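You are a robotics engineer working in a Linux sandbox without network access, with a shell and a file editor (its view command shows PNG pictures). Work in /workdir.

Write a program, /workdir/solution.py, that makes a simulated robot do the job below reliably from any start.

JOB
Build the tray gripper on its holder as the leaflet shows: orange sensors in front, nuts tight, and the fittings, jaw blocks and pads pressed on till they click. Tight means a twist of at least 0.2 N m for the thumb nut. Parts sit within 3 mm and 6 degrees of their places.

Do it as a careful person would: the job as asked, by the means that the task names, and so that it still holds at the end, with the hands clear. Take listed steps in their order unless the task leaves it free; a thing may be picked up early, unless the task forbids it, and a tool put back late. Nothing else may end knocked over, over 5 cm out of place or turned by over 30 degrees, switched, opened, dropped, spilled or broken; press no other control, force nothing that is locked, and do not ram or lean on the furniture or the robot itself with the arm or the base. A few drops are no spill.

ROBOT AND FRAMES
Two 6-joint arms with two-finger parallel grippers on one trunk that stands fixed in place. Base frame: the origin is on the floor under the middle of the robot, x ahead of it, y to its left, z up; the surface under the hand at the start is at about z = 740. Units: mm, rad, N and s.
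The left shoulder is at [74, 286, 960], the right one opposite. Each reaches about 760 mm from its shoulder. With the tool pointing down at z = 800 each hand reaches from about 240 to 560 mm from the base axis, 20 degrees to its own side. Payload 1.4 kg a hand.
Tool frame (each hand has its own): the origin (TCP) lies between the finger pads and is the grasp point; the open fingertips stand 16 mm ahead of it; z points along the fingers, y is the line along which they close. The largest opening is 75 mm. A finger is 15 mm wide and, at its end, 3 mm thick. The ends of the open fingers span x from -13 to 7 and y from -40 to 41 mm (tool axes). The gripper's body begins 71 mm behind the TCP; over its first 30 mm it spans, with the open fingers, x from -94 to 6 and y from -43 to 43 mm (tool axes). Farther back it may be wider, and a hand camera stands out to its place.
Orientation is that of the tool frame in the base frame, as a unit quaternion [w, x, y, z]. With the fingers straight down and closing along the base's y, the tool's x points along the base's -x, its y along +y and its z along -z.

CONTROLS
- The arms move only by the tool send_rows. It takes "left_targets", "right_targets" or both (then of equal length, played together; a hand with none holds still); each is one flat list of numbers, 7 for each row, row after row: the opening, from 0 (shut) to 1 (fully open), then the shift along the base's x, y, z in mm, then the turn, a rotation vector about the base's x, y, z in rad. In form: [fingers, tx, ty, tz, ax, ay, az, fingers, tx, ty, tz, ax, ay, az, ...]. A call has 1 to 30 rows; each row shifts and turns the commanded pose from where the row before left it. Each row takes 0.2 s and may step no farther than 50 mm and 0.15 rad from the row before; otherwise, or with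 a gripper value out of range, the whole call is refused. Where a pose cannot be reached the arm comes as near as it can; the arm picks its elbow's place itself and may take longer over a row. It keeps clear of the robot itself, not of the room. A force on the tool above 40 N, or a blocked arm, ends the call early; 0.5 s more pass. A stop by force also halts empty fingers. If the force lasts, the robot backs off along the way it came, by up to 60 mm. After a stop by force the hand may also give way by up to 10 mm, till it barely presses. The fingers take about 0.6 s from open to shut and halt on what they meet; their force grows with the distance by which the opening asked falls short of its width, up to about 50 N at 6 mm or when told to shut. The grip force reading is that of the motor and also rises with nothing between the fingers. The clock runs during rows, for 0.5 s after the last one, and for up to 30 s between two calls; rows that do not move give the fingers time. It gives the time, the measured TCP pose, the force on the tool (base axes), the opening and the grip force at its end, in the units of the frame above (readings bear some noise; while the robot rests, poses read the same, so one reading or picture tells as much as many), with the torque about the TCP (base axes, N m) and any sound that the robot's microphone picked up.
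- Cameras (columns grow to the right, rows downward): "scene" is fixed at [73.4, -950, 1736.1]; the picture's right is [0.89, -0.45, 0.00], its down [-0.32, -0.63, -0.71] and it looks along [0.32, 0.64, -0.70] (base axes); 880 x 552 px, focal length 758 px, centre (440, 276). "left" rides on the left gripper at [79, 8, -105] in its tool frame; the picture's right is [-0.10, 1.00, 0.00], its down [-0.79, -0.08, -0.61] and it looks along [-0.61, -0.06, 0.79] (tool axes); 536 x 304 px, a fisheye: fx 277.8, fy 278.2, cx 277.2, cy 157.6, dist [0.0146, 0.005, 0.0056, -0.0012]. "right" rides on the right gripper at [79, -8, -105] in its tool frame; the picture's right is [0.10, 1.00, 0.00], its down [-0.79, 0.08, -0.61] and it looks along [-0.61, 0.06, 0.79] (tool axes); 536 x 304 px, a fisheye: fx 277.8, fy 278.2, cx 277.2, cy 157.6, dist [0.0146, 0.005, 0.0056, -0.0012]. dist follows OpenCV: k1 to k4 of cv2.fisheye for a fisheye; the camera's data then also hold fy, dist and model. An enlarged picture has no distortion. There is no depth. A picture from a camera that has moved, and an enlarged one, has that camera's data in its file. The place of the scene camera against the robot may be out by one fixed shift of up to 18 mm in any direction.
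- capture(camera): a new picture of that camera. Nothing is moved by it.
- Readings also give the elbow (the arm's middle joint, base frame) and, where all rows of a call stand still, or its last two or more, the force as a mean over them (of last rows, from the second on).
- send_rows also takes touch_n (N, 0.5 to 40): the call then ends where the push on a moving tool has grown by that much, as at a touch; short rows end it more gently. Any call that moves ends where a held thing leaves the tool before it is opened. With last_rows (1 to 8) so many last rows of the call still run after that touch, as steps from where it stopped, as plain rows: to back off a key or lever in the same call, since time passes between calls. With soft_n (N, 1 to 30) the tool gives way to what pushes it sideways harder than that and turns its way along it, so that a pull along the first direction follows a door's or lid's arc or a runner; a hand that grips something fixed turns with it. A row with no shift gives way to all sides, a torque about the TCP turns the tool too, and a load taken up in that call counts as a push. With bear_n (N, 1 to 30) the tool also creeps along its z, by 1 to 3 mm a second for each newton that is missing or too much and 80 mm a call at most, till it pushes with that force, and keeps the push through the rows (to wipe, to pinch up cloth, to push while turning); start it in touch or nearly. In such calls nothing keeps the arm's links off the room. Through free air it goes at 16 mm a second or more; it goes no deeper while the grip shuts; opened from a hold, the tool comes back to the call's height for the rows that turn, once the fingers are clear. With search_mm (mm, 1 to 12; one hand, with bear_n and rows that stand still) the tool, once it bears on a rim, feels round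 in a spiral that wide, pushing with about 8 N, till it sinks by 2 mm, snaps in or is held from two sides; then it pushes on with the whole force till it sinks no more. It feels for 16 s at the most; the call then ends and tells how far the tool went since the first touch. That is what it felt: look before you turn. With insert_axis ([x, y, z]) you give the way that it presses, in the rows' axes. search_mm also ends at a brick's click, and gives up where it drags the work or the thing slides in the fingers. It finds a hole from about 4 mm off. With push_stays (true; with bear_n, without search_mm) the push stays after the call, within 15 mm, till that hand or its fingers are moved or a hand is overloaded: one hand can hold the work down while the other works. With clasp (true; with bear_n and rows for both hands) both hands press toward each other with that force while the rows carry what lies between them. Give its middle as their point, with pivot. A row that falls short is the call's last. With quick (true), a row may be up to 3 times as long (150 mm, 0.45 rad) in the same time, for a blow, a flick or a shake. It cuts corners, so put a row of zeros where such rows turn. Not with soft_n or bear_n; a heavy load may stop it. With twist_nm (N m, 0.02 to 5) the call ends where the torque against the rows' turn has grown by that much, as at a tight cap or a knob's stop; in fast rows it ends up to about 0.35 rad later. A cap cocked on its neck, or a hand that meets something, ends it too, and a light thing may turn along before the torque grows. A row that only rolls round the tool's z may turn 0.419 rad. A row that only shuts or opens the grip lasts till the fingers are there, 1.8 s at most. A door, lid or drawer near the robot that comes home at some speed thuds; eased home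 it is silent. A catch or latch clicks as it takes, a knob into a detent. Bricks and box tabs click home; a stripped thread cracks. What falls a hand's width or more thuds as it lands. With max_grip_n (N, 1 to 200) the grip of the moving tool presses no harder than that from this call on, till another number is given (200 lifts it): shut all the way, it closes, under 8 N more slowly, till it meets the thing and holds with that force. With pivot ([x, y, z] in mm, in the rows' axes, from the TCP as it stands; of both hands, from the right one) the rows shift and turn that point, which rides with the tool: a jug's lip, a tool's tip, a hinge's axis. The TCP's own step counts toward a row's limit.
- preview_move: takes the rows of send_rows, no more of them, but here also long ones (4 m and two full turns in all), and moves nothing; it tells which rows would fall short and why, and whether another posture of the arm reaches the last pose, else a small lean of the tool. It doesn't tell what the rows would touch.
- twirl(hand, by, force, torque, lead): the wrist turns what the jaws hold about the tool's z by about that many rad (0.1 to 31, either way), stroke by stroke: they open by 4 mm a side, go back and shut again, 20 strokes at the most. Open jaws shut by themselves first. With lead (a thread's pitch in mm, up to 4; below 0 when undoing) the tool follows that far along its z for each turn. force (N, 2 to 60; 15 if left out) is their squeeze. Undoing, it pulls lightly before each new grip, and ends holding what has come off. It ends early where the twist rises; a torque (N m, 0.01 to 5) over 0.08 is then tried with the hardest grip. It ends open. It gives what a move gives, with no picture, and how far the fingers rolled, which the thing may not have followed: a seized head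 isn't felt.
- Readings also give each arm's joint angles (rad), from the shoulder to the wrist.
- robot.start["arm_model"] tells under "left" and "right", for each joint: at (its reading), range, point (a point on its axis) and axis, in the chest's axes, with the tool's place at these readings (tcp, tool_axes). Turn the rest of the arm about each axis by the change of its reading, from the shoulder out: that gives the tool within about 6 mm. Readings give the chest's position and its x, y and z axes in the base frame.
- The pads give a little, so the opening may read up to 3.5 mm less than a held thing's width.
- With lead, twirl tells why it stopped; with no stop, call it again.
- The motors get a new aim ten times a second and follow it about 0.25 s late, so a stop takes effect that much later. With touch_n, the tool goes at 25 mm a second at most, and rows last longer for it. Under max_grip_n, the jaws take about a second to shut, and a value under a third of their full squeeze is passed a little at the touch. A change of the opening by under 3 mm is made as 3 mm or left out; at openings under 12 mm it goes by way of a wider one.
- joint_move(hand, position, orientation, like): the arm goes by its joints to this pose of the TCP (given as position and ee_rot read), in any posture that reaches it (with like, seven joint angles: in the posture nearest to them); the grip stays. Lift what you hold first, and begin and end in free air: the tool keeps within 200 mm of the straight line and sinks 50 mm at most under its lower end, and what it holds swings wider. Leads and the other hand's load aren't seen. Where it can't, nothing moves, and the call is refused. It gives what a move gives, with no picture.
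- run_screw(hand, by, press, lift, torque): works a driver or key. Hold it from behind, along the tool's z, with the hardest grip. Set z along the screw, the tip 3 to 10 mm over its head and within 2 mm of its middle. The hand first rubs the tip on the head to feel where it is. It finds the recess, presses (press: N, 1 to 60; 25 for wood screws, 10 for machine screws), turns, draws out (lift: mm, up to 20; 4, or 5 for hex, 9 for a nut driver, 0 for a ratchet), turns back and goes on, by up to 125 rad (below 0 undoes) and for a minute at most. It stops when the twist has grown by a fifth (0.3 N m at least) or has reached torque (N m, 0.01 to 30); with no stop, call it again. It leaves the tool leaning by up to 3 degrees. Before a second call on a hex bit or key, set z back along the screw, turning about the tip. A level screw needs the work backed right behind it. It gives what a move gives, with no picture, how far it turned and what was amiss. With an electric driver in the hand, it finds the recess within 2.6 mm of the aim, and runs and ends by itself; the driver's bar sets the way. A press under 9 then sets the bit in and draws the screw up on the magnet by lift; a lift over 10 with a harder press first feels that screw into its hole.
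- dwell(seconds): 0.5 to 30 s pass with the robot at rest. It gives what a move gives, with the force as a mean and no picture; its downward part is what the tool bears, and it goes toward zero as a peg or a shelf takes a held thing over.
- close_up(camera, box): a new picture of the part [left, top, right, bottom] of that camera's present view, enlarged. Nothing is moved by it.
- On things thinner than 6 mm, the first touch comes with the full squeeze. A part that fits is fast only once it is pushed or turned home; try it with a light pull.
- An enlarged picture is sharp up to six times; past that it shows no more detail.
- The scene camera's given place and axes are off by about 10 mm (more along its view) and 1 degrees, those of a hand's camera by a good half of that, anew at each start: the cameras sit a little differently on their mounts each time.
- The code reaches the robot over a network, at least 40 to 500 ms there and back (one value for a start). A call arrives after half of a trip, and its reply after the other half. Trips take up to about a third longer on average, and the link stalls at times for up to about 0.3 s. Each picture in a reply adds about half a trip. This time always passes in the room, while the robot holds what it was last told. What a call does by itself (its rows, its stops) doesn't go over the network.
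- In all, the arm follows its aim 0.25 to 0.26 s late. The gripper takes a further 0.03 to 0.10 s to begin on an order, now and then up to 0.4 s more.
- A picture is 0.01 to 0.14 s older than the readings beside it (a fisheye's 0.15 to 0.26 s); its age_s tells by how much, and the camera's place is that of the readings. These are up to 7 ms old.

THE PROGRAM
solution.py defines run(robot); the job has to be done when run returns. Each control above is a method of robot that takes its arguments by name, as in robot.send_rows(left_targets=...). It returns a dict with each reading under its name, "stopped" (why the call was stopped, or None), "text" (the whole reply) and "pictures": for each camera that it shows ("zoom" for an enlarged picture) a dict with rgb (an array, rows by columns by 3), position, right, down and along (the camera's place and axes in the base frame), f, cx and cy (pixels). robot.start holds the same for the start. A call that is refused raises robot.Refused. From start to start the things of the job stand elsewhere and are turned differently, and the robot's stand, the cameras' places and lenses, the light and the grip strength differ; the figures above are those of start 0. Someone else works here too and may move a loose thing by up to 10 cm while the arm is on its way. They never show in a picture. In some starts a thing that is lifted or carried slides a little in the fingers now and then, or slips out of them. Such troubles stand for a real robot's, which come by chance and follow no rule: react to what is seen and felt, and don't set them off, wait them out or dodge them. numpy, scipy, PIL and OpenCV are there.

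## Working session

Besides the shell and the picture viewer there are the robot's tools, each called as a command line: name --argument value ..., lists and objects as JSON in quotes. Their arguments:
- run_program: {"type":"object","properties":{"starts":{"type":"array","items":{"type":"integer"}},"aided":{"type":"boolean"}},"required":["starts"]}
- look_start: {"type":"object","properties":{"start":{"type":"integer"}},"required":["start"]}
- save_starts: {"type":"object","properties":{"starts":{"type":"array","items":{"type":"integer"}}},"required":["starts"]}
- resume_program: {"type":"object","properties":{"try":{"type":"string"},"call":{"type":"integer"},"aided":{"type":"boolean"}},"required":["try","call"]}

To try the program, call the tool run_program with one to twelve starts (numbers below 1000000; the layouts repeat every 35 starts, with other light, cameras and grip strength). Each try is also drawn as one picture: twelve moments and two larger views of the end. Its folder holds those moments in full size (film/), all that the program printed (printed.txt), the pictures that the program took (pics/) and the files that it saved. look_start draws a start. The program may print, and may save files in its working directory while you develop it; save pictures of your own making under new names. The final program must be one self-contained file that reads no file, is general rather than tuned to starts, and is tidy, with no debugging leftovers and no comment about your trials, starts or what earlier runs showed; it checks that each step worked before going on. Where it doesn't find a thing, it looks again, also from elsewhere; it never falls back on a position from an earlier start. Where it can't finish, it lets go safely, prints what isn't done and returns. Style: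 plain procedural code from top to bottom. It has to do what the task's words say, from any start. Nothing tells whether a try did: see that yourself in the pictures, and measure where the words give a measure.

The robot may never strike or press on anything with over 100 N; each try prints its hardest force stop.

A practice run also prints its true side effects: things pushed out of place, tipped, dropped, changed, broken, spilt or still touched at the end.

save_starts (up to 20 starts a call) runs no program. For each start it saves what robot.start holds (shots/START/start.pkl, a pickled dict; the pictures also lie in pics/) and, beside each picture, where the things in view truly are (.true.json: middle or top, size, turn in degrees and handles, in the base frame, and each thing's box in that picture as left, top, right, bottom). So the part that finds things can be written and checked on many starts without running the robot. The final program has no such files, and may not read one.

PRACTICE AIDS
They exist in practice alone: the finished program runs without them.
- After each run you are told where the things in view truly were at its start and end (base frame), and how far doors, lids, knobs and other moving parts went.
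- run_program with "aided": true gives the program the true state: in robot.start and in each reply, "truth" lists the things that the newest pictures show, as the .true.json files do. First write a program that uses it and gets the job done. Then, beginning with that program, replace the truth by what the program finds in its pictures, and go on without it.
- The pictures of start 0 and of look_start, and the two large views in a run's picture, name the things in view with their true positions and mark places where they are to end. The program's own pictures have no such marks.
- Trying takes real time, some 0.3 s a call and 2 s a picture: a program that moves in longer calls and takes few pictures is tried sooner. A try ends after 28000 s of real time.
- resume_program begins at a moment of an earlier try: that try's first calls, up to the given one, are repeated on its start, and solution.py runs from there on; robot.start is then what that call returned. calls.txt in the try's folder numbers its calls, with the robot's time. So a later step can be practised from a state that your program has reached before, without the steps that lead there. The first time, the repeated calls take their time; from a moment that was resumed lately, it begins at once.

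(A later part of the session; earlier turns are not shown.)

```bash
cd /workdir && cat src/50_vision.py
```

```text
# ---------------------------------------------------------------------------------- pictures

def project(pic, points):
    """The pixels of points in the camera's frame."""
    xy, z = points[..., :2], points[..., 2:]
    if "dist" not in pic:
        return xy / np.maximum(z, 1) * pic["f"] + pic["centre"]
    r = length(xy)[..., None] + 1e-9
    angle = np.arctan2(r, z)
    return xy / r * angle * np.polyval([*pic["dist"][::-1], 1], angle * angle) * pic["f"] + pic["centre"]


def rays(pic, pixels):
    """The directions, in the camera's frame, in which pixels look."""
    xy = (pixels - pic["centre"]) / pic["f"]
    if "dist" not in pic:
        return unit(np.c_[xy, np.ones(len(xy))])
    r = angle = length(xy) + 1e-9
    for _ in range(4):
        angle = r / np.polyval([*pic["dist"][::-1], 1], angle * angle)
    return np.c_[xy * (np.sin(angle) / r)[:, None], np.cos(angle)]


def lens_of(data):
    lens = {"f": np.array([data["f"], data.get("fy", data["f"])]), "centre": np.array([data["cx"], data["cy"]]) - .5,
            "size": np.array(data["rgb"].shape[1::-1])}
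    return {**lens, "dist": np.array(data["dist"])} if data.get("model") == "fisheye" else lens


def camera_frame(data):
    return square_frame(np.array([data["right"], data["down"], data["along"]]).T, data["position"])


def colour_maps(arm, rgb):
    """Which pixels have which colour, judged against the table's green."""
    logs = np.log(cv2.GaussianBlur(rgb, (0, 0), 1.) + 4)
    a, b, level = logs[..., 0] - logs[..., 1], logs[..., 2] - logs[..., 1], logs.mean(2)
    table = (np.abs(a - arm["green"][0]) < .09) & (np.abs(b - arm["green"][1]) < .09) & (level > 3.4)
    if table.mean() > .08:
        arm["green"] = np.array([np.median(values[table]) for values in (a, b, level)])
    a, b, level = a - arm["green"][0] - .24, b - arm["green"][1] - .14, level - arm["green"][2]
    dull = (np.abs(a) < .3) & (np.abs(b) < .33)
    grey = dull & (a > -.14)
    dark = dull & (level < -.55) & ((a > -.14) | (level < -1.))
    return np.stack([(np.abs(a + .24) < .1) & (np.abs(b + .14) < .14) & ~dark, grey, dark, grey & (level > -.5),
                     (b > .2) & (a < -.1) | (b > .35), (b < -.45) & (a < .45), (b < -.4) & (a > .33),
                     (a > .5) & (b > -.45)], axis=-1).astype(np.float32)


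def edge_maps(smooth):
    """How surely an edge runs through each pixel, for eight directions."""
    gx, gy = (cv2.Sobel(smooth, cv2.CV_32F, *order) / 8 for order in ((1, 0), (0, 1)))
    xx, xy, yy = ((p * q).sum(2) for p, q in ((gx, gx), (gx, gy), (gy, gy)))
    noise = float(np.sqrt(np.median((xx + yy)[::4, ::4])))
    across = [np.sqrt(np.abs(xx * c * c + xy * (2 * c * s) + yy * s * s))
              for k in range(8) for c, s in [(float(np.cos(k * np.pi / 8)), float(np.sin(k * np.pi / 8)))]]
    sure = np.stack([np.maximum(across[k] - 1.5 * across[k - 4] - noise, 0) for k in range(8)], axis=-1)
    return sure / (sure + 2), noise


def read_picture(arm, data):
    """Prepares a picture of an arm's camera, and takes over the arm's reading from it."""
    arm["read"] = camera_frame(data) @ inverse(arm["camera"]["base"])
    rgb = np.asarray(data["rgb"], np.float32)
    smooth = cv2.GaussianBlur(16 * np.sqrt(rgb + 4), (0, 0), .8)
    edges, noise = edge_maps(smooth)
    pic = {**lens_of(data), "arm": arm, "smooth": smooth, "noise": noise, "hand": hand_shape(arm["gap"]),
           "other hand": hand_shape(other_arm(arm)["gap"]), "edges": [edges], "colours": [colour_maps(arm, rgb)]}
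    for _ in range(5):
        pic["edges"].append(cv2.GaussianBlur(cv2.dilate(pic["edges"][-1], np.ones((3, 3)))[::2, ::2], (3, 3), .7))
        pic["colours"].append(cv2.pyrDown(pic["colours"][-1]))
    return pic


def inside(pic, pixels, border=3):
    return ((pixels > border) & (pixels < pic["size"] - 1 - border)).all(-1)


def look_up(maps, level, pixels, channels):
    values = maps[level]
    column, row = (np.clip(pixels[..., i] / 2 ** level + .5, 0, values.shape[1 - i] - 1).astype(int) for i in (0, 1))
    return values[row, column, channels]


def hidden(eye, points, blockers, shrink=.3):
    """Which points cannot be seen from the eye."""
    hit = np.zeros(len(points), bool)
    for body, T in blockers:
        start, way = apply(inverse(T), eye), (points - eye) @ T[:3, :3]
        t = np.clip(way @ (body["middle"] - start) / (way * way).sum(1), 0, 1)
        near = np.flatnonzero(~hit & (length(start + t[:, None] * way - body["middle"]) < body["radius"] - shrink))
        for planes in body["planes"] if len(near) else ():
            rate = way[near] @ planes[:, :3].T + 1e-9
            t = -(planes[:, :3] @ start + planes[:, 3] + shrink) / rate
            enter, leave = np.where(rate < 0, t, 0).max(1), np.where(rate > 0, t, 1).min(1)
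            hit[near] |= np.maximum(enter, 0) < np.minimum(leave, 1)
    return hit


def outline(body, eye):
    """The edge points of a shape that face the eye, with their directions."""
    edges = body["edges"]
    sight = unit(eye - edges[:, :3])
    rows = [edges[np.maximum((sight * edges[:, 6:9]).sum(1), (sight * edges[:, 9:]).sum(1)) > .1, :6]]
    for foot, top, radius in ((r[:3], r[3:6], r[6]) for r in body["rods"]):
        axis, count = unit(top - foot), int(np.clip(length(top - foot) / 1.5, 3, 14))
        away = eye - foot - axis * ((eye - foot) @ axis)
        cosine = radius / length(away)
        for side in (-1, 1) if length(away) > .2 * length(eye - foot) and cosine < 1 else ():
            out = cosine * unit(away) + side * np.sqrt(1 - cosine ** 2) * np.cross(axis, unit(away))
            points = foot + radius * out + np.outer((np.arange(count) + .5) / count, top - foot)
            rows.append(np.c_[points, np.tile(axis, (count, 1))])
    rows = np.vstack(rows)
    return rows[:, :3], rows[:, 3:]


def coloured(body, up):
    """The patches of a shape that have a known colour when that direction is up."""
    patches = body["patches"].copy()
    patches[(patches[:, 6] == METAL) & (patches[:, 3:6] @ up > .9), 6] = GREY
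    return patches[patches[:, 6] < METAL]


def hands_in(pic):
    return [(pic["hand"], pose(pic["arm"])), (pic["other hand"], pose(other_arm(pic["arm"])))]


def in_view(pic, body, C, blockers):
    """The edge points (with directions) and the patches of a shape, at C from the camera, that the picture shows."""
    camera = pose(pic["arm"]["camera"])
    T, eye = camera @ C, inverse(C)[:3, 3]
    points, directions = outline(body, eye)
    patches = coloured(body, T[2, :3])
    patches = patches[(unit(eye - patches[:, :3]) * patches[:, 3:6]).sum(1) > .2]
    every = np.vstack([points, patches[:, :3]])
    seen = inside(pic, project(pic, apply(C, every))) & (apply(C, every)[:, 2] > 10)
    seen[seen] = ~hidden(camera[:3, 3], apply(T, every[seen]), blockers + [(body, T)])
    if body is not pic["hand"]:
        seen[seen] = ~hidden(camera[:3, 3], apply(T, every[seen]), hands_in(pic), -.7)
    return points[seen[:len(points)]], directions[seen[:len(points)]], patches[seen[len(points):]]


def image_edges(pic, C, points, directions):
    """The pixels of edge points, their normals, and how the pixels move with a twist of the thing."""
    pixels = project(pic, apply(C, points))
    slopes = np.stack([project(pic, apply(C, points + .01 * e)) - pixels for e in (X, Y, Z)], axis=-1) / .01
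    along = unit((slopes @ directions[:, :, None])[..., 0])
    moves = np.concatenate([slopes, np.cross(points[:, None], slopes)], axis=-1)
    return pixels, along[:, ::-1] * [-1, 1], moves


def search(pic, C, covariance, points, directions, patches):
    """The twist at which edges and colours agree best, found by a swarm that narrows step by step."""
    random = world["random"]
    keep = random.permutation(len(points))[:110]
    points, directions, patches = points[keep], directions[keep], patches[random.permutation(len(patches))[:50]]
    _, normals, moves = image_edges(pic, C, points, directions)
    stiffness, prior = np.einsum("nij,nik->jk", moves, moves) / len(points), np.linalg.inv(covariance)
    scale = np.sqrt(np.trace(stiffness @ covariance))
    turns = np.round(np.arctan2(normals[:, 1], normals[:, 0]) * 8 / np.pi).astype(int) % 8
    every, colours = np.vstack([points, patches[:, :3]]), patches[:, 6].astype(int)
    swarm = 1.4 * random.standard_normal((900, 6)) @ np.linalg.cholesky(covariance).T
    swarm[:300] *= random.random((300, 1))
    while True:
        scale *= .55
        level = int(np.clip(np.log2(scale / 1.3), 0, 5))
        pixels = project(pic, apply(C @ twist(swarm), every))
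        score = look_up(pic["edges"], level, pixels[:, :len(points)], turns).mean(1) - .002 * (swarm @ prior * swarm).sum(1)
        if len(patches):
            score += .6 * look_up(pic["colours"], max(level - 1, 0), pixels[:, len(points):], colours).sum(1) / (len(patches) + 2)
        best = swarm[np.argsort(-score)[:25]]
        if scale < 1.2:
            return best[0]
        jitter = np.linalg.cholesky(np.linalg.inv(2 * prior + stiffness / (.4 * scale) ** 2))
        swarm = np.vstack([best, best[(25 * random.random(275) ** 2).astype(int)] + random.standard_normal((275, 6)) @ jitter.T])


def edge_peaks(pic, pixels, normals, reach):
    """Where, along each normal, the picture has edges, and how strong they are."""
    steps = np.arange(-reach - 1, reach + 1.01, .5)
    profile = 0
    for aside in (-1.5, 0, 1.5):
        at = (pixels[:, None] + steps[:, None] * normals[:, None] + aside * normals[:, None, ::-1] * [1, -1]).astype(np.float32)
        profile = profile + cv2.remap(pic["smooth"], at[..., 0], at[..., 1], cv2.INTER_CUBIC, borderMode=cv2.BORDER_REPLICATE) / 3
    slope = length(profile[:, 2:] - profile[:, :-2])
    before, here, after = slope[:, :-2], slope[:, 1:-1], slope[:, 2:]
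    peak = (here >= before) & (here > after) & (here > .8 + 1.5 * pic["noise"])
    return steps[2:-2] + .25 * (before - after) / np.minimum(before - 2 * here + after, -1e-6), np.where(peak, np.minimum(here, 20), 0)


def match(pic, body, start, covariance, blockers):
    """Fits a shape to a picture, from the frame start in the camera's. None if too little of it is in view."""
    view = in_view(pic, body, start, blockers)
    if len(view[0]) < 12:
        return None
    covariance = covariance + spread(body["middle"], .1, .1)
    C = start @ twist(search(pic, start, covariance, *view))
    points, directions, patches = in_view(pic, body, C, blockers)
    if len(points) < 12:
        return None
    distance = length(apply(C, points.mean(0)))
    blur = max(.55, .12 * pic["f"][0] / distance)
    prior, rows = np.linalg.inv(4 * covariance), np.arange(len(points))
    for width in (3 * blur, 2 * blur, 1.3 * blur, blur):
        pixels, normals, moves = image_edges(pic, C, points, directions)
        offsets, strengths = edge_peaks(pic, pixels, normals, np.ceil(2.5 * width))
        J, step, so_far = np.einsum("ni,nij->nj", normals, moves), np.zeros(6), untwist(inverse(start) @ C)
        for _ in range(3):
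            chosen = (strengths / (1 + ((offsets - (J @ step)[:, None]) / width) ** 2)).argmax(1)
            found, offset = strengths[rows, chosen] > 0, offsets[rows, chosen]
            weights = found / (1 + ((offset - J @ step) / width) ** 2) ** 2 / (2 * blur) ** 2
            weight = J.T @ (J * weights[:, None])
            step = np.linalg.solve(weight + prior, J.T @ (weights * offset) - prior @ so_far)
        C = C @ twist(step)
    hits = found & (np.abs(offset - J @ step) < 1.5 * blur)
    agree = look_up(pic["colours"], 0, project(pic, apply(C, patches[:, :3])), patches[:, 6].astype(int))

    # The shape itself is not exact, which limits what one picture can tell.
    size, slack = np.sqrt(points.var(0).sum()), .06 + .25 * distance / pic["f"][0]
    sight = unit(inverse(C)[:3, 3] - points.mean(0))
    floor = spread(points.mean(0), slack, 1.5 * slack / size / DEG)
    floor[:3, :3] += np.outer(sight, sight) * (distance * slack / size) ** 2
    damping = np.linalg.inv(np.eye(6) + weight @ floor)
    weight, pull = damping @ weight, damping @ (J.T @ (weights * (offset - J @ step)))
    off = pull + weight @ untwist(inverse(start) @ C)
    surprise = off @ np.linalg.pinv(weight + weight @ covariance @ weight, 1e-9, True) @ off
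    return {"C": C, "weight": (weight + weight.T) / 2, "pull": pull, "surprise": surprise, "count": len(points),
            "edges": hits.mean(), "colours": (agree.sum() + 1) / (len(agree) + 1), "scale": distance / pic["f"][0]}


def convincing(fit, edges=.5):
    return fit is not None and fit["edges"] > edges and fit["colours"] > .6 and fit["count"] * (fit["edges"] - .3) > 5


def merit(fit, T=np.eye(4)):
    """How well a fit of a thing at T explains the picture; upright is the more likely."""
    return fit["count"] * (fit["edges"] - .5) + 15 * fit["colours"] + 3 * T[2, 2] if fit else -np.inf


def try_fit(pic, thing, at=slice(0), doubt=np.zeros((0, 0))):
    """Fits a thing where it is thought to be; doubt is a further covariance of the errors at."""
    C, H = relation(thing, pic["arm"]["camera"])
    return match(pic, SHAPES[thing["kind"]], C, H @ world["P"] @ H.T + H[:, at] @ doubt @ H[:, at].T, bodies(but=[thing]))


def accept(pic, thing, fit):
    correct_relation(thing, pic["arm"]["camera"], fit["C"], fit["weight"], fit["pull"])
    thing["seen"] = world["pictures"]


def observe(pic, thing, doubt=None, at=None):
    """Takes in what a picture shows of a thing. With doubt, also if its place (or the errors at) changed by that covariance."""
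    fit, at = try_fit(pic, thing), at or thing["at"]
    doubted = False
    if doubt is not None and not (convincing(fit, .85) and fit["surprise"] < 14):
        other = try_fit(pic, thing, at, doubt)
        if convincing(other):
            gain = (merit(other) - merit(fit)) / (2 + .04 * other["count"])
            doubted = gain > 1 or gain > -1 and not (convincing(fit) and fit["surprise"] < 14)
        fit = other if doubted else fit
    if not convincing(fit) or fit["surprise"] > 30:
        return False
    if doubted:
        world["P"][at, at] += doubt
    accept(pic, thing, fit)
    return True


def observe_fingers(pic):
    """The fingers in the picture tell how the camera sits on the hand."""
    arm = pic["arm"]
    C, H = relation(arm, arm["camera"])
    load = [(SHAPES[arm["holds"]["kind"]], pose(arm["holds"]))] if arm["holds"] else []
    fit = match(pic, pic["hand"], C, H @ world["P"] @ H.T, load)
    if not convincing(fit, .6):
        return False
    accept(pic, arm, fit)
    return True


def take_bearings(pic, but=()):
    """Takes in the things that stand firm in a picture, the largest first."""
    view, count = inverse(pose(pic["arm"]["camera"])), 0
    for thing in sorted(things(), key=lambda t: (t["kind"] not in FIXTURES, -SHAPES[t["kind"]]["radius"])):
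        body = SHAPES[thing["kind"]]
        if thing["kind"] == "leaflet" or any(thing is b for b in but) or thing["on"] and thing["on"]["kind"] == "hand":
            continue
        corners = apply(view @ pose(thing), body["edges"][::4, :3])
        large = body["radius"] * pic["f"][0] / length(corners.mean(0)) > 30
        if count < 5 and large and (inside(pic, project(pic, corners)) & (corners[:, 2] > 10)).mean() > .25:
            count += observe(pic, thing, None if count else np.diag(16 * WOBBLE ** 2), wobble_of(pic["arm"]))
    return count


# ---------------------------------------------------------------------------------- finding things

def table_points(pic, pixels, height=0.):
    """Where the rays of pixels meet a level at that height over the table."""
    camera = pose(pic["arm"]["camera"])
    way = rays(pic, pixels) @ camera[:3, :3].T
    return camera[:3, 3] + way * ((TABLE + height - camera[2, 3]) / np.minimum(way[:, 2], -.05))[:, None]


def open_pixels(pic):
    """A mask of the pixels in which no known thing shows (1), and which also lie on the table nearby (2)."""
    width, height = pic["size"]
    grid = np.stack(np.meshgrid(np.arange(1.5, width, 4.), np.arange(1.5, height, 4.)), axis=-1)
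    points, eye = table_points(pic, grid.reshape(-1, 2)), pose(pic["arm"]["camera"])[:3, 3]
    free = ~(hidden(eye, points, bodies(), -3.) | hidden(eye, points, hands_in(pic), -2.))
    free = (free * (1 + (length(points - eye) < 600))).reshape(grid.shape[:2]).astype(np.uint8)
    free = cv2.erode(cv2.resize(free, (width, height), interpolation=cv2.INTER_NEAREST), np.ones((3, 3)))
    green, top = cv2.erode((pic["colours"][0][..., GREEN] > 0).astype(np.uint8), np.ones((5, 5))), np.ones_like(free)
    if green.any():
        cv2.fillConvexPoly(top, cv2.convexHull(cv2.findNonZero(green)), 2)
    return np.minimum(free, top)


def blobs(pic, mask):
    """The connected spots of a mask, largest first: their pixels and their area on the table."""
    count, labels, stats, centres = cv2.connectedComponentsWithStats(mask.astype(np.uint8))
    scales = length(table_points(pic, centres, 15) - pose(pic["arm"]["camera"])[:3, 3]) / pic["f"][0]
    areas = stats[:, 4] * scales ** 2
    return [(np.argwhere(labels == i)[:, ::-1].astype(float), areas[i])
            for i in np.argsort(-areas) if i and stats[i, 4] >= 6 and areas[i] > 8]


def guess(pic, kind, rest, pixels, area, free):
    """Lays a thing on a spot in many ways, and gives the frame whose colours agree best, with their share."""
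    body, random = FILLED.get(kind, SHAPES[kind]), world["random"]
    base = resting(kind, rest)
    patches = coloured(body, base[2, :3])
    points, normals, colours = apply(base, patches[:, :3]), patches[:, 3:6] @ base[:3, :3].T, patches[:, 6].astype(int)
    colours[(colours == GREY) & (kind != "holder")] = KINDS[kind]["colour"] if kind in ("head", "plate") else GREY
    seeds = points[(colours == KINDS[kind]["colour"]) & (normals[:, 2] > -.1)]
    count = int(np.clip(2 * area, 600, 2500))
    seeds = seeds[random.integers(len(seeds), size=count)]
    yaws = about(Z, random.uniform(-1, 1, count) * (.3 if kind == "leaflet" else np.pi))
    targets = table_points(pic, pixels[random.integers(len(pixels), size=count)], seeds[:, 2] - TABLE)
    places = shift(targets) @ yaws @ shift(-seeds)
    keep = random.permutation(np.flatnonzero(normals[:, 2] > -.1))[:70]
    view = inverse(pose(pic["arm"]["camera"])) @ places
    spots = apply(view, points[keep])
    facing = (unit(spots) * (normals[keep] @ np.swapaxes(view[:, :3, :3], 1, 2))).sum(-1) < -.2
    at = project(pic, spots)
    known = (look_up([free[..., None]], 0, at, 0) > 0) & inside(pic, at)
    agree = np.where(known, look_up(pic["colours"], 0, at, colours[keep]), .5)
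    share = (agree * facing).sum(1) / (facing.sum(1) + .2)
    return places[share.argmax()] @ base, share.max()


def stands_alone(pic, body, T, free):
    """The share of green round a thing's outline, as far as nothing known is there."""
    corners = project(pic, apply(inverse(pose(pic["arm"]["camera"])) @ T, body["corners"]))
    mask = np.zeros_like(free)
    cv2.fillConvexPoly(mask, cv2.convexHull(corners.round().astype(np.int32)), 1)
    around = (cv2.dilate(mask, np.ones((13, 13))) - cv2.dilate(mask, np.ones((5, 5)))) * (free > 0)
    return (pic["colours"][0][..., GREEN] * around).sum() / (around.sum() + 1e-9)


def try_place(pic, thing, T, reach):
    """Fits a thing that may rest on the table within reach of T."""
    body = FILLED.get(thing["kind"], SHAPES[thing["kind"]])
    put(thing, None, T, np.eye(6))
    put(thing, None, T, play(thing, (60, 60, .3), (.3, .3, 12)))
    C, H = relation(thing, pic["arm"]["camera"])
    sight = unit(inverse(C)[:3, 3] - body["middle"])
    across = np.c_[np.eye(3) - np.outer(sight, sight), np.zeros((3, 3))] @ adjoint(shift(-body["middle"])) / reach
    covariance = np.linalg.inv(np.linalg.inv(H @ world["P"] @ H.T + 1e-9 * np.eye(6)) + across.T @ across)
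    fit = match(pic, body, C, covariance, bodies(but=[thing]))
    thing["known"] = False
    if fit:
        level = np.c_[T[:2, :3], np.zeros((2, 3))]
        fit["pinned"] = np.linalg.eigvalsh(level @ fit["weight"] @ level.T)[0] > .1
        fit["T"] = T
    return fit


def settle(pic, thing, fit):
    """Makes a fit from try_place the thing's place."""
    put(thing, None, fit["T"], np.eye(6))
    loose = thing["kind"] not in FIXTURES
    put(thing, None, fit["T"], play(thing, (60, 60, .3 if loose else .1), (.3, .3, 30) if loose else (.05, .05, 30)))
    accept(pic, thing, fit)
    attach(thing, None)
    for kind, T in KIT.get(thing["kind"], ()):
        part = next(t for t in world["things"] if t["kind"] == kind and not t["known"])
        sigma = {"plate": ((.4, .4, .1), (1.5, .3, .3)), "pin": ((.3, .3, .5), (1.2, .7, 0))}.get(kind, ((.25, .25, .1), (.7, .7, 0)))
        put(part, thing, T, spread(KINDS[kind]["travel"] / 2 * Z, *sigma))


def turn_over(pic, thing):
    """Changes a part's frame by a half turn if the picture is the better explained by that. Tells whether it did."""
    body, C = SHAPES[thing["kind"]], relation(thing, pic["arm"]["camera"])[0]
    flips = [np.eye(4)] + [shift(body["middle"]) @ about(axis, np.pi) @ shift(-body["middle"]) for axis in FLIPS.get(thing["kind"], ())]
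    if len(flips) == 1:
        return False
    merits = [merit(match(pic, body, C @ F, spread(body["middle"], .4, .3), bodies(but=[thing])), pose(thing) @ F) for F in flips]
    best = np.argmax(merits - 4. * (np.arange(len(flips)) > 0))
    attach(thing, thing["on"], flips[best])
    return best > 0


def identify(pic, thing, pixels, area, free):
    """The best way in which a spot can be that thing, or None."""
    kind, fits = thing["kind"], []
    body = FILLED.get(kind, SHAPES[kind])
    for rest in KINDS[kind]["rests"]:
        T, share = guess(pic, kind, rest, pixels, area, free)
        centre = apply(T, body["middle"] * (kind not in FIXTURES))
        for yaw in {"stand": (0, 90), "holder": (0, 180), "rack": (0, 180)}.get(kind, (0,)) if share > .65 else ():
            fits.append(try_place(pic, thing, shift(centre) @ about(Z, yaw * DEG) @ shift(-centre) @ T, 2 + .06 * body["radius"]))
    camera = pose(pic["arm"]["camera"])
    fits = [fit for fit in fits if convincing(fit, .85 if kind == "leaflet" else .55) and fit["colours"] > .7 and fit["pinned"]
            and (kind in FIXTURES or stands_alone(pic, body, camera @ fit["C"], free) > .6)]
    return max(fits, key=lambda fit: merit(fit, fit["T"]), default=None)


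SPOT_AREAS = {"holder": (200, 3e3), "rack": (20, 2e3), "block": (30, 600), "leaflet": (4e3, 1e6), "stand": (3e3, 4e4),
              "head": (1200, 3e4), "adapter": (2500, 3e4), "jaw": (700, 2e4), "nut": (200, 3e3), "pad": (400, 1.5e4),
              "buffer": (100, 1e3), "sensor": (60, 800), "fitting": (25, 400), "pin": (70, 600), "plate": (1500, 2e4),
              "dowel": (8, 400)}


def recognise(pic, kinds):
    """Looks in a picture for the things of these kinds whose place is not known. Gives the open pixels that are left."""
    free = open_pixels(pic)
    for kind in kinds:
        colour = pic["colours"][0][..., KINDS[kind]["colour"]] > 0
        tried = np.zeros(free.shape, bool)
        while thing := next((t for t in world["things"] if t["kind"] == kind and not t["known"]), None):
            low, high = SPOT_AREAS[kind]
            spot = next(((p, a) for p, a in blobs(pic, colour & ~tried & (free > 1)) if low < a < high), None)
            if spot is None:
                break
            fit = identify(pic, thing, *spot, free)
            if fit:
                settle(pic, thing, fit)
                turn_over(pic, thing)
                free = open_pixels(pic)
            else:
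                tried[tuple(spot[0].astype(int).T[::-1])] = True
    return free
```

```bash
cd /workdir && cat src/60_plan.py src/70_motion.py
```

```text
# ---------------------------------------------------------------------------------- keeping clear

def finger_at(z, column):
    return np.interp(z, FINGER[::-1, 0], FINGER[::-1, column])


def hand_balls(hand):
    """Balls that fill a gripper: x, y, z, radius, and the side to which they move as it opens."""
    balls = [(x, y, -76, 15, 0) for x in (-85, -59, -32, -6) for y in (-33, -11, 11, 33)]
    balls += [(-44, 0, -110, 33, 0), (-44, 0, -140, 33, 0), (89, 8 if hand == "left" else -8, -119, 16, 0)]
    balls += [(x, 0, -119, 10, 0) for x in (0, 22, 44, 66)]
    for z in (14.8, 11.5, 7.5, 2.5, -3, -10, -18, -27, -37, -50):
        r, back = finger_at(z, 2) / 2, finger_at(z, 1)
        for x in np.linspace(back + r, 6 - r, int((6 - back - 2 * r) / (2.5 + 1.5 * r)) + 2):
            balls += [(x, side * r, z, r, side) for side in (-1, 1)]
    return np.array(balls, float)


BALLS = {hand: hand_balls(hand) for hand in HANDS}


def balls_at(hand, T, gap):
    """The centres and radii of a gripper's balls; the farther from the tips, the more room they are given."""
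    balls = BALLS[hand]
    centres = balls[:, :3] + np.multiply.outer(np.multiply.outer(gap, balls[:, 4] / 2), Y)
    return apply(T, centres), balls[:, 3] + .03 * length(balls[:, :3] - 16 * Z).clip(10, 120) - .3


def arm_balls(hand, q):
    joints = skeleton(hand, q)[1]
    elbow, cuff, wrist = (joints[..., i, None, :] for i in (2, 3, 4))
    return np.concatenate([elbow + (cuff - elbow) * np.linspace(0, 1, 6)[:, None], wrist], axis=-2), np.r_[np.full(6, 50.), 46.]


def distance_to(body, points):
    """A lower bound for how far points, in a shape's frame, are from it."""
    best = np.inf
    for planes, (low, high) in zip(body["planes"], body["boxes"]):
        boxed = length(np.maximum(0, np.maximum(low - points, points - high)))
        depth = depth_outside(planes, points)
        best = np.minimum(best, np.where(boxed > 0, np.maximum(depth, boxed), depth))
    return best


def clearance(centres, radii, obstacles, enough):
    """For each set of balls, how far it keeps from the table and the obstacles, up to enough."""
    points, radii = centres.reshape(-1, 3), np.broadcast_to(radii, centres.shape[:-1]).ravel()
    room = np.minimum(points[:, 2] - radii - TABLE, enough)
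    x, y, floor, reach = points[:, 0].copy(), points[:, 1].copy(), points[:, 2] - radii - enough, radii + enough
    for body, T in obstacles:
        corners = apply(T, body["corners"])
        low, high = corners.min(0), corners.max(0)
        near = np.flatnonzero((floor < high[2]) & (np.abs(y - (low[1] + high[1]) / 2) < reach + (high[1] - low[1]) / 2))
        near = near[np.abs(x[near] - (low[0] + high[0]) / 2) < reach[near] + (high[0] - low[0]) / 2]
        if len(near):
            room[near] = np.minimum(room[near], distance_to(body, apply(inverse(T), points[near])) - radii[near])
    return room.reshape(centres.shape[:-1]).min(-1)


def robot_clearance(hand, T, gap, obstacles, enough, load=None):
    """How far an arm with its tool at the frames T keeps from the obstacles; load: points that ride on the tool."""
    sets = [balls_at(hand, T, gap), arm_balls(hand, joints_for(hand, T)[0])]
    sets += [] if load is None else [(apply(T, load), np.zeros(len(load)))]
    return clearance(np.concatenate([s[0] for s in sets], axis=-2), np.concatenate([s[1] for s in sets]), obstacles, enough)


def bias_of(arm, read=None):
    """By how much an arm's joints truly stand off their readings."""
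    read = arm["read"] if read is None else read
    return joints_for(arm["name"], locate_hand(arm, read)[0])[0] - joints_for(arm["name"], read)[0]


def load_points(arm):
    if arm["holds"] is None:
        return None
    body = SHAPES[arm["holds"]["kind"]]
    return apply(relation(arm["holds"], arm)[0], np.vstack([body["corners"][::3], body["edges"][::4, :3]]))


def shortest_route(costs):
    """The cheapest chain of stops from stop 0 to stop 1, or None."""
    best, before = costs[0].copy(), np.zeros(len(costs), int)
    for _ in range(4):
        through = best[:, None] + costs
        before = np.where(through.min(0) < best - 1e-9, through.argmin(0), before)
        best = np.minimum(best, through.min(0))
    route = [1]
    while route[0]:
        route.insert(0, before[route[0]])
    return route if np.isfinite(best[1]) else None


def find_path(arm, goal, gap):
    """Joint values that lead an arm's tool to the frame goal and keep clear, or None."""
    hand, load = arm["name"], load_points(arm)
    obstacles, ends = bodies(but=[arm["holds"]]), np.array([pose(arm), goal])
    inward = unit((BASE[hand] - ends[:, :3, 3]) * [1, 1, 0])
    stops = [shift(up * Z + back * way) @ T for T, way in zip(ends, inward) for up in (0, 40, 90, 160) for back in (0, 70, 150) if up or back]
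    stops += [shift(up * Z) @ T @ shift(-45 * Z) for T in ends for up in (0, 50)]
    q_ends, (q, margin) = joints_for(hand, ends)[0], joints_for(hand, np.array(stops), bias_of(arm))
    high = [np.r_[e[0], upper, 1.4, wrist, e[4] / 2, e[5]] for e in q_ends for upper, wrist in ((0, 1.1), (.25, .5))]
    q = np.vstack([q_ends, q[margin > 0], high])
    tips = skeleton(hand, q)[0][:, :3, 3]
    tight = robot_clearance(hand, ends, gap, obstacles, 14, load) - 1
    for ample, growth in ((13, .2), (8, .05), (3, 0)):
        costs, checked = np.maximum(length(tips[:, None] - tips) / 300, np.abs(q[:, None] - q).max(-1) * .9) + .15, set()
        while (route := shortest_route(costs)) and len(checked) < 240:
            legs = [leg for leg in zip(route, route[1:]) if leg not in checked]
            if not legs:
                return q[route]
            for i, j in legs:
                T = skeleton(hand, np.linspace(q[i], q[j], int(costs[i, j] * 30) + 2))[0]
                needed = np.minimum(ample, (tight + growth * length(T[:, None, :3, 3] - tips[:2])).min(1))
                if (robot_clearance(hand, T, gap, obstacles, 14, load) < needed).any():
                    costs[i, j] = costs[j, i] = np.inf
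                checked |= {(i, j), (j, i)}
    return None


# ---------------------------------------------------------------------------------- choosing grips

BACK_OFF = 42.  # how far the open hand backs off a part along the fingers


def grips_of(kind):
    """The ways to hold a part: tool frames in the part's frame, the widths and the costs."""
    if kind in world["grips"]:
        return world["grips"][kind]
    body, facts, found = SHAPES[kind], KINDS[kind], []
    for point, axis, width, halves, cost in facts["pinches"]:
        grid = np.meshgrid(*(np.linspace(-h, h, int(2 * h) + 1) for h in halves))
        pinched = np.stack(grid, axis=-1).reshape(-1, 3) + point
        for y in (axis,) if facts["sides"] > 2 else (axis, -axis):
            z = X if axis[2] else -Z
            for R in turn(np.outer(np.arange(40) * 9 * DEG, y)) @ np.c_[np.cross(y, z), y, z]:
                for depth in (2, 8, 12.5, 16.5):
                    T = frame(R, point - depth * R[:, 2])
                    u, _, w = apply(inverse(T), pinched).T
                    touching = pinched[(u < 5.6) & (u > finger_at(w, 1) + .4) & (w < 15.6) & (w > -16)]
                    hold = np.sqrt(12 * touching.var(0).sum()) if len(touching) > 2 else 0
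                    if hold > 3:
                        lever = length((touching.mean(0) - body["middle"]) * (1 - np.abs(axis)))
                        found.append((T, width, cost + (14 + 4 * facts["mass"] * lever) / hold))
    frames, widths, costs = (np.array(column) for column in zip(*found))
    centres, _ = balls_at("left", frames, widths + 1.5)
    radii = BALLS["left"][:, 3] + 5 * (BALLS["left"][:, 4] == 0)
    fine = (distance_to(body, centres) - radii).min(1) > 0
    world["grips"][kind] = {"frames": frames[fine], "widths": widths[fine], "costs": costs[fine]}
    return world["grips"][kind]


def opening_for(width):
    return np.minimum(width + 10., 75.)


def spins_of(kind, seated=False):
    sides = ROUND if seated and kind == "nut" else KINDS[kind]["sides"]
    return about(Z, np.arange(sides) * 2 * np.pi / sides)


def posture_costs(hand, tools, way_out, bias):
    """What it costs to work with the tool at these frames, apart from obstacles; infinite out of reach."""
    margin = joints_for(hand, tools, bias)[1]
    near = margin > 0
    for T in (tools[near] @ shift(-BACK_OFF * Z), shift(way_out) @ tools[near]):
        margin[near] = np.minimum(margin[near], joints_for(hand, T, bias)[1] + .02)
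    view = np.arcsin(tools[..., 2, :3] @ unit(np.array([79., 0., -105.])))
    costs = ((view - 46 * DEG) / (30 * DEG)) ** 2 + 2 * tools[..., 2, 1] ** 2 + .1 / (np.maximum(margin, 0) + .03)
    return np.where(margin > .025, costs, np.inf)


def tool_costs(hand, tools, gaps, way_out, obstacles):
    """What it costs to take or leave a part with the tool at these frames; infinite where the arm cannot."""
    cost = posture_costs(hand, tools, way_out, bias_of(world[hand]))
    gaps = np.broadcast_to(gaps, cost.shape)
    for before, after, needed in ((0 * Z, 0 * Z, 1.), (0 * Z, -BACK_OFF * Z, 4.), (way_out, 0 * Z, 2.), (0 * Z, -.4 * BACK_OFF * Z, 1.5)):
        near = np.isfinite(cost)
        if near.any():
            room = robot_clearance(hand, shift(before) @ tools[near] @ shift(after), gaps[near], obstacles, 8) - needed
            cost[near] += np.where(room > 0, .5 / (np.abs(room) + .3), np.inf)
    return cost


def station_costs(thing, T, way_out, seated=False):
    """The cost of taking or leaving a part at the frame T, by arm, grip and spin of the part."""
    grips, obstacles = grips_of(thing["kind"]), bodies(but=[thing])
    tools = T @ spins_of(thing["kind"], seated) @ grips["frames"][:, None]
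    return np.array([tool_costs(hand, tools, opening_for(grips["widths"])[:, None], way_out, obstacles) for hand in HANDS])


def way_out_of(thing):
    """The shift that frees a part from where it is."""
    if thing["on"] is None:
        return 30 * Z
    return pose(thing)[:3, 2] * (KINDS[thing["kind"]]["travel"] + 12)


def free_spots(thing):
    """Open places on the table, spread over its near part."""
    grid = np.stack(np.meshgrid(np.arange(290, 561, 18.), np.arange(-396, 397, 18.), [TABLE + 5]), axis=-1).reshape(-1, 3)
    room = np.min([distance_to(body, apply(inverse(T), grid)) for body, T in bodies(but=[thing])], axis=0)
    room = np.minimum(room - SHAPES[thing["kind"]]["radius"], 70)
    cells = (grid[:, 0] > 420) * 100 + np.round(grid[:, 1] / 150)
    best = [np.flatnonzero(cells == c)[room[cells == c].argmax()] for c in np.unique(cells)]
    return [grid[i, :2] for i in best if room[i] > 14]


def layovers(thing):
    """Frames in which a part may be set down on its way, with rough costs by arm and grip."""
    kind, grips, spots = thing["kind"], grips_of(thing["kind"]), free_spots(thing)
    frames, costs = [], []
    for rest, price in KINDS[kind]["layovers"]:
        upright_round = KINDS[kind]["sides"] > 2 and abs(rest[2, 2]) > .9
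        places = np.array([resting(kind, about(Z, yaw * DEG) @ rest, *spot) for spot in spots
                           for yaw in range(0, 1 if upright_round else 360, 20)])
        tools = spins_of(kind)[:None if KINDS[kind]["sides"] > 2 else 1] @ grips["frames"][:, None]
        gaps = np.broadcast_to(opening_for(grips["widths"])[:, None], tools.shape[:2])
        room = clearance(*balls_at("left", places[0] @ tools, gaps), [], 8) - 1
        cost = np.full((len(places), 2) + room.shape, np.inf, np.float32)
        for i, hand in enumerate(HANDS):
            postures = posture_costs(hand, places[:, None] @ tools[room > 0], 30 * Z, bias_of(world[hand]))
            cost[:, i][:, room > 0] = postures + .5 / (room[room > 0] + .3) + price / 2
        frames.append(places)
        costs.append(cost.min(-1))
    return np.concatenate(frames), np.concatenate(costs), np.repeat([p for _, p in KINDS[kind]["layovers"]], [len(f) for f in frames])


def plan(thing, seat, at_seat, shunned):
    """The next leg of a part's way to its seat: cost, arm, grip, where it goes and whether that is the seat."""
    kind, grips, leg = thing["kind"], grips_of(thing["kind"]), 5.
    start = station_costs(thing, pose(thing), way_out_of(thing))
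    taking = start.min(-1) + grips["costs"] + shunned
    onward, stop = at_seat.min(-1), np.full(taking.shape, -1)
    exact = {}
    if (taking + onward).min() > taking.min() + onward.min() + leg + 2:
        frames, rough, prices = layovers(thing)
        for _ in range(14):
            onward, stop, routes = at_seat.min(-1), np.full(taking.shape, -1), []
            for _ in range(3):
                leaving = (rough + (onward + grips["costs"])).reshape(len(frames), -1)
                routes.append((stop, leaving.argmin(1)))
                through = rough + (leaving.min(1) + leg)[:, None, None]
                stop = np.where(through.min(0) < onward, through.argmin(0), stop)
                onward = np.minimum(onward, through.min(0))
            unsure, i = [], stop.flat[(taking + onward).argmin()]
            for earlier, choices in routes[::-1]:
                if i >= 0:
                    unsure += [i] * (i not in exact)
                    i = earlier.flat[choices[i]]
            for i in unsure:
                exact[i] = station_costs(thing, frames[i], 30 * Z)
                rough[i] = exact[i].min(-1) + prices[i] / 2
            if not unsure:
                break
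        onward[(stop >= 0) & ~np.isin(stop, list(exact))] = np.inf
    h, g = np.unravel_index((taking + onward).argmin(), taking.shape)
    if not np.isfinite(taking[h, g] + onward[h, g]):
        return None
    i, spin = stop[h, g], spins_of(kind)[start[h, g].argmin()]
    target = seat @ spins_of(kind, True)[at_seat[h, g].argmin()] if i < 0 else frames[i] @ spins_of(kind)[exact[i][h, g].argmin()]
    return {"cost": taking[h, g] + onward[h, g], "arm": world[HANDS[h]], "choice": (h, g), "spin": spin, "grip": grips["frames"][g],
            "width": grips["widths"][g], "target": target, "final": i < 0}


# ---------------------------------------------------------------------------------- moving

def tool_reading(reply, hand):
    w, x, y, z = reply[hand + "_ee_rot"]
    return frame(Rotation.from_quat([x, y, z, w]).as_matrix(), reply[hand + "_position"])


def listen(reply):
    world["clicks"] += any(sound in str(reply.get("heard", "")) for sound in ("snap", "click"))


def note(reply):
    """Takes over the readings of a reply."""
    for hand in HANDS:
        arm = world[hand]
        arm.update(read=tool_reading(reply, hand), gap=reply[hand + "_finger_gap"], force=np.array(reply[hand + "_force"]))
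        if arm["holds"] and arm["gap"] < arm["width"] - 5:
            arm["holds"].update(known=False, on=None)
            arm["holds"] = None
    listen(reply)


def send(arm, frames=(), rest=1, shut=(), **options):
    """Sends the tool through frames, given as it would read them, with the fingers shut in those rows. Gives the last reply."""
    hand, frames = arm["name"], np.array([arm["read"], *frames])
    steps = [np.r_[b[:3, 3] - a[:3, 3], turn_vector(b[:3, :3] @ a[:3, :3].T)] for a, b in zip(frames, frames[1:])]
    rows = [[arm["opening"] * (i not in shut), *map(float, step)] for i, step in enumerate(steps + [np.zeros(6)] * rest)]
    for i in range(0, len(rows), 30):
        reply = world["robot"].send_rows(**{hand + "_targets": sum(rows[i:i + 30], [])}, **options)
        note(reply)
        if reply["stopped"]:
            break
    q = joints_for(hand, frames if len(frames) > 1 and not reply["stopped"] else np.array([frames[0], arm["read"]]))[0]
    for change in np.diff(q, axis=0):
        arm["lag"] = np.clip(arm["lag"] + change / .0016, -1, 1)
    shake(arm, np.abs(q[-1] - q[0]).max(), .02)
    return reply


def set_jaws(arm, gap):
    arm["opening"] = float(gap) / 75
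    return send(arm)


def glide(arm, goal, pace=14., **options):
    """Moves the tool straight to a frame, by that many mm a row."""
    start, end = arm["read"], reading_for(arm, goal)
    way, spin = end[:3, 3] - start[:3, 3], turn_vector(end[:3, :3] @ start[:3, :3].T)
    count = int(max(length(way) / pace, length(spin) / .08)) + 1
    shares = np.arange(1., count + 1)[:, None] / count
    return send(arm, frame(turn(shares * spin) @ start[:3, :3], start[:3, 3] + shares * way), **options)


def miss(arm, goal, point=16 * Z):
    """How far a point of the tool is from where it would be with the tool at goal, and the angle between the two."""
    T = pose(arm)
    return length(apply(T, point) - apply(goal, point)), length(turn_vector(T[:3, :3].T @ goal[:3, :3]))


def creep(arm, goal, within, point=16 * Z):
    """Glides to a frame, and corrects once more if the joints' friction leaves the tool off it."""
    for _ in range(2):
        distance, angle = miss(arm, goal, point)
        if distance < within and angle < within * DEG:
            break
        share = 1 - .25 * (distance < 2)
        if glide(arm, pose(arm) @ twist(share * untwist(inverse(pose(arm)) @ goal)))["stopped"]:
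            break


def push(arm, way, force, pace=3.):
    """Moves the tool by up to way, until it meets that force. Tells whether it did."""
    start, count = arm["read"], int(length(way) / pace) + 1
    if send(arm, shift(np.outer(np.arange(1, count + 1) / count, way)) @ start, 0, touch_n=force)["stopped"]:
        return True
    beyond = start[:3, 3] + way - arm["read"][:3, 3]
    if length(beyond) > 2.5:
        send(arm, shift(np.outer([-.5, -1], beyond)) @ arm["read"], 0)
    return False


def follow(arm, path):
    """Goes along true joint values, more slowly round their corners."""
    hand, q = arm["name"], [path[0]]
    for a, b in zip(path, path[1:]):
        T = skeleton(hand, np.linspace(a, b, 41))[0]
        turns = length(turn_vector(T[1:, :3, :3] @ np.swapaxes(T[:-1, :3, :3], 1, 2)))
        way = np.r_[0, np.cumsum(np.maximum(length(np.diff(T[:, :3, 3], axis=0)) / 44, turns / .13))]
        spent = np.r_[0, np.cumsum(np.diff(way) / np.minimum(.4 + .6 * np.minimum(way[1:], way[-1] - way[:-1]), 1))]
        q += list(np.linspace(a, b, 41)[0] + np.outer(
            np.interp(np.linspace(0, spent[-1], int(spent[-1]) + 2)[1:], spent, np.linspace(0, 1, 41)), b - a))
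    biases = np.linspace(bias_of(arm), bias_of(arm, reading_for(arm, skeleton(hand, path[-1])[0])), len(q))
    return not send(arm, skeleton(hand, np.array(q) - biases)[0][1:], rest=2)["stopped"]


def travel(arm, goal, gap=None):
    """Takes the tool to a frame on a free way, with the other arm parked. Opens empty fingers to gap on the way."""
    other = other_arm(arm)
    if not other["parked"] and goal is not None:
        travel(other, None)
    arm["parked"] = goal is None
    goal = skeleton(arm["name"], PARKED[arm["name"]])[0] if goal is None else goal
    load = arm["holds"]
    if gap is not None:
        arm["opening"] = float(gap) / 75
    for _ in range(2):
        path = find_path(arm, goal, max(arm["gap"], gap or 0))
        if path is None or arm["holds"] is not load:
            return False
        if follow(arm, path) and miss(arm, goal)[0] < 6:
            return arm["holds"] is load
    return False


# ---------------------------------------------------------------------------------- looking

def snap(arm, pixels=None, least=45):
    """A picture of an arm's camera: the whole view, or a close-up that takes in these pixels of it."""
    robot, hand = world["robot"], arm["name"]
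    world["pictures"] += 1
    if pixels is None:
        reply = robot.capture(camera=hand)
    else:
        size = arm["lens"]["size"]
        low, high = np.clip(pixels.min(0), 0, size), np.clip(pixels.max(0), 0, size)
        half = int(np.clip((high - low).max() / 2 + 8, least, size[1] / 2))
        centre = np.clip((low + high) / 2, half, size - half).astype(int)
        reply = robot.close_up(camera=hand, box=np.r_[centre - half, centre + half].tolist())
    listen(reply)
    return read_picture(arm, reply["pictures"][hand if pixels is None else "zoom"])


def look_at(arm, points, but=(), least=70):
    """A close-up of points in the base frame, with the bearings that it gives taken in."""
    pic = snap(arm, project(arm["lens"], apply(inverse(pose(arm["camera"])), points)), least)
    observe_fingers(pic)
    take_bearings(pic, but)
    return pic


def corners_of(thing):
    return apply(pose(thing), SHAPES[thing["kind"]]["corners"])


def missing():
    """The kinds of which some thing's place is not known, those that are easily told first."""
    return [kind for kind in KINDS if any(t["kind"] == kind and not t["known"] for t in world["things"])]


def inspect(arm, pic):
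    """Recognises the fixtures in a whole view, and loose parts in close-ups of the spots that are left."""
    observe_fingers(pic)
    take_bearings(pic)
    free = recognise(pic, [kind for kind in missing() if kind in FIXTURES])
    eye = pose(arm["camera"])[:3, 3]
    for pixels, _ in blobs(pic, (free > 1) & (pic["colours"][0][..., GREEN] == 0))[:14]:
        distance = length(table_points(pic, pixels).mean(0) - eye)
        if not missing() or distance > 480 or (free[tuple(pixels.astype(int).T[::-1])] > 0).mean() < .4:
            continue
        close = snap(arm, pixels, int(np.clip(18000 / distance, 45, 70)))
        take_bearings(close)
        recognise(close, missing())
        free = open_pixels(pic)


def viewpoints():
    """Tool frames, high over the table, from which the cameras see all of it."""
    rows = ((270, 990, 0), (400, 975, 12), (500, 955, 28))
    order = ((0, 170), (0, 420), (1, 420), (1, 170), (2, 170), (2, 420))
    return [(world[hand], shift((rows[i][0], side * y, rows[i][1])) @ about(Y, (180 - rows[i][2]) * DEG))
            for hand, side in (("right", -1), ("left", 1)) for i, y in order]


def survey():
    """Looks over the table until the place of every thing is known."""
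    for arm, T in viewpoints():
        if missing() and travel(arm, T, 75):
            inspect(arm, snap(arm))
```

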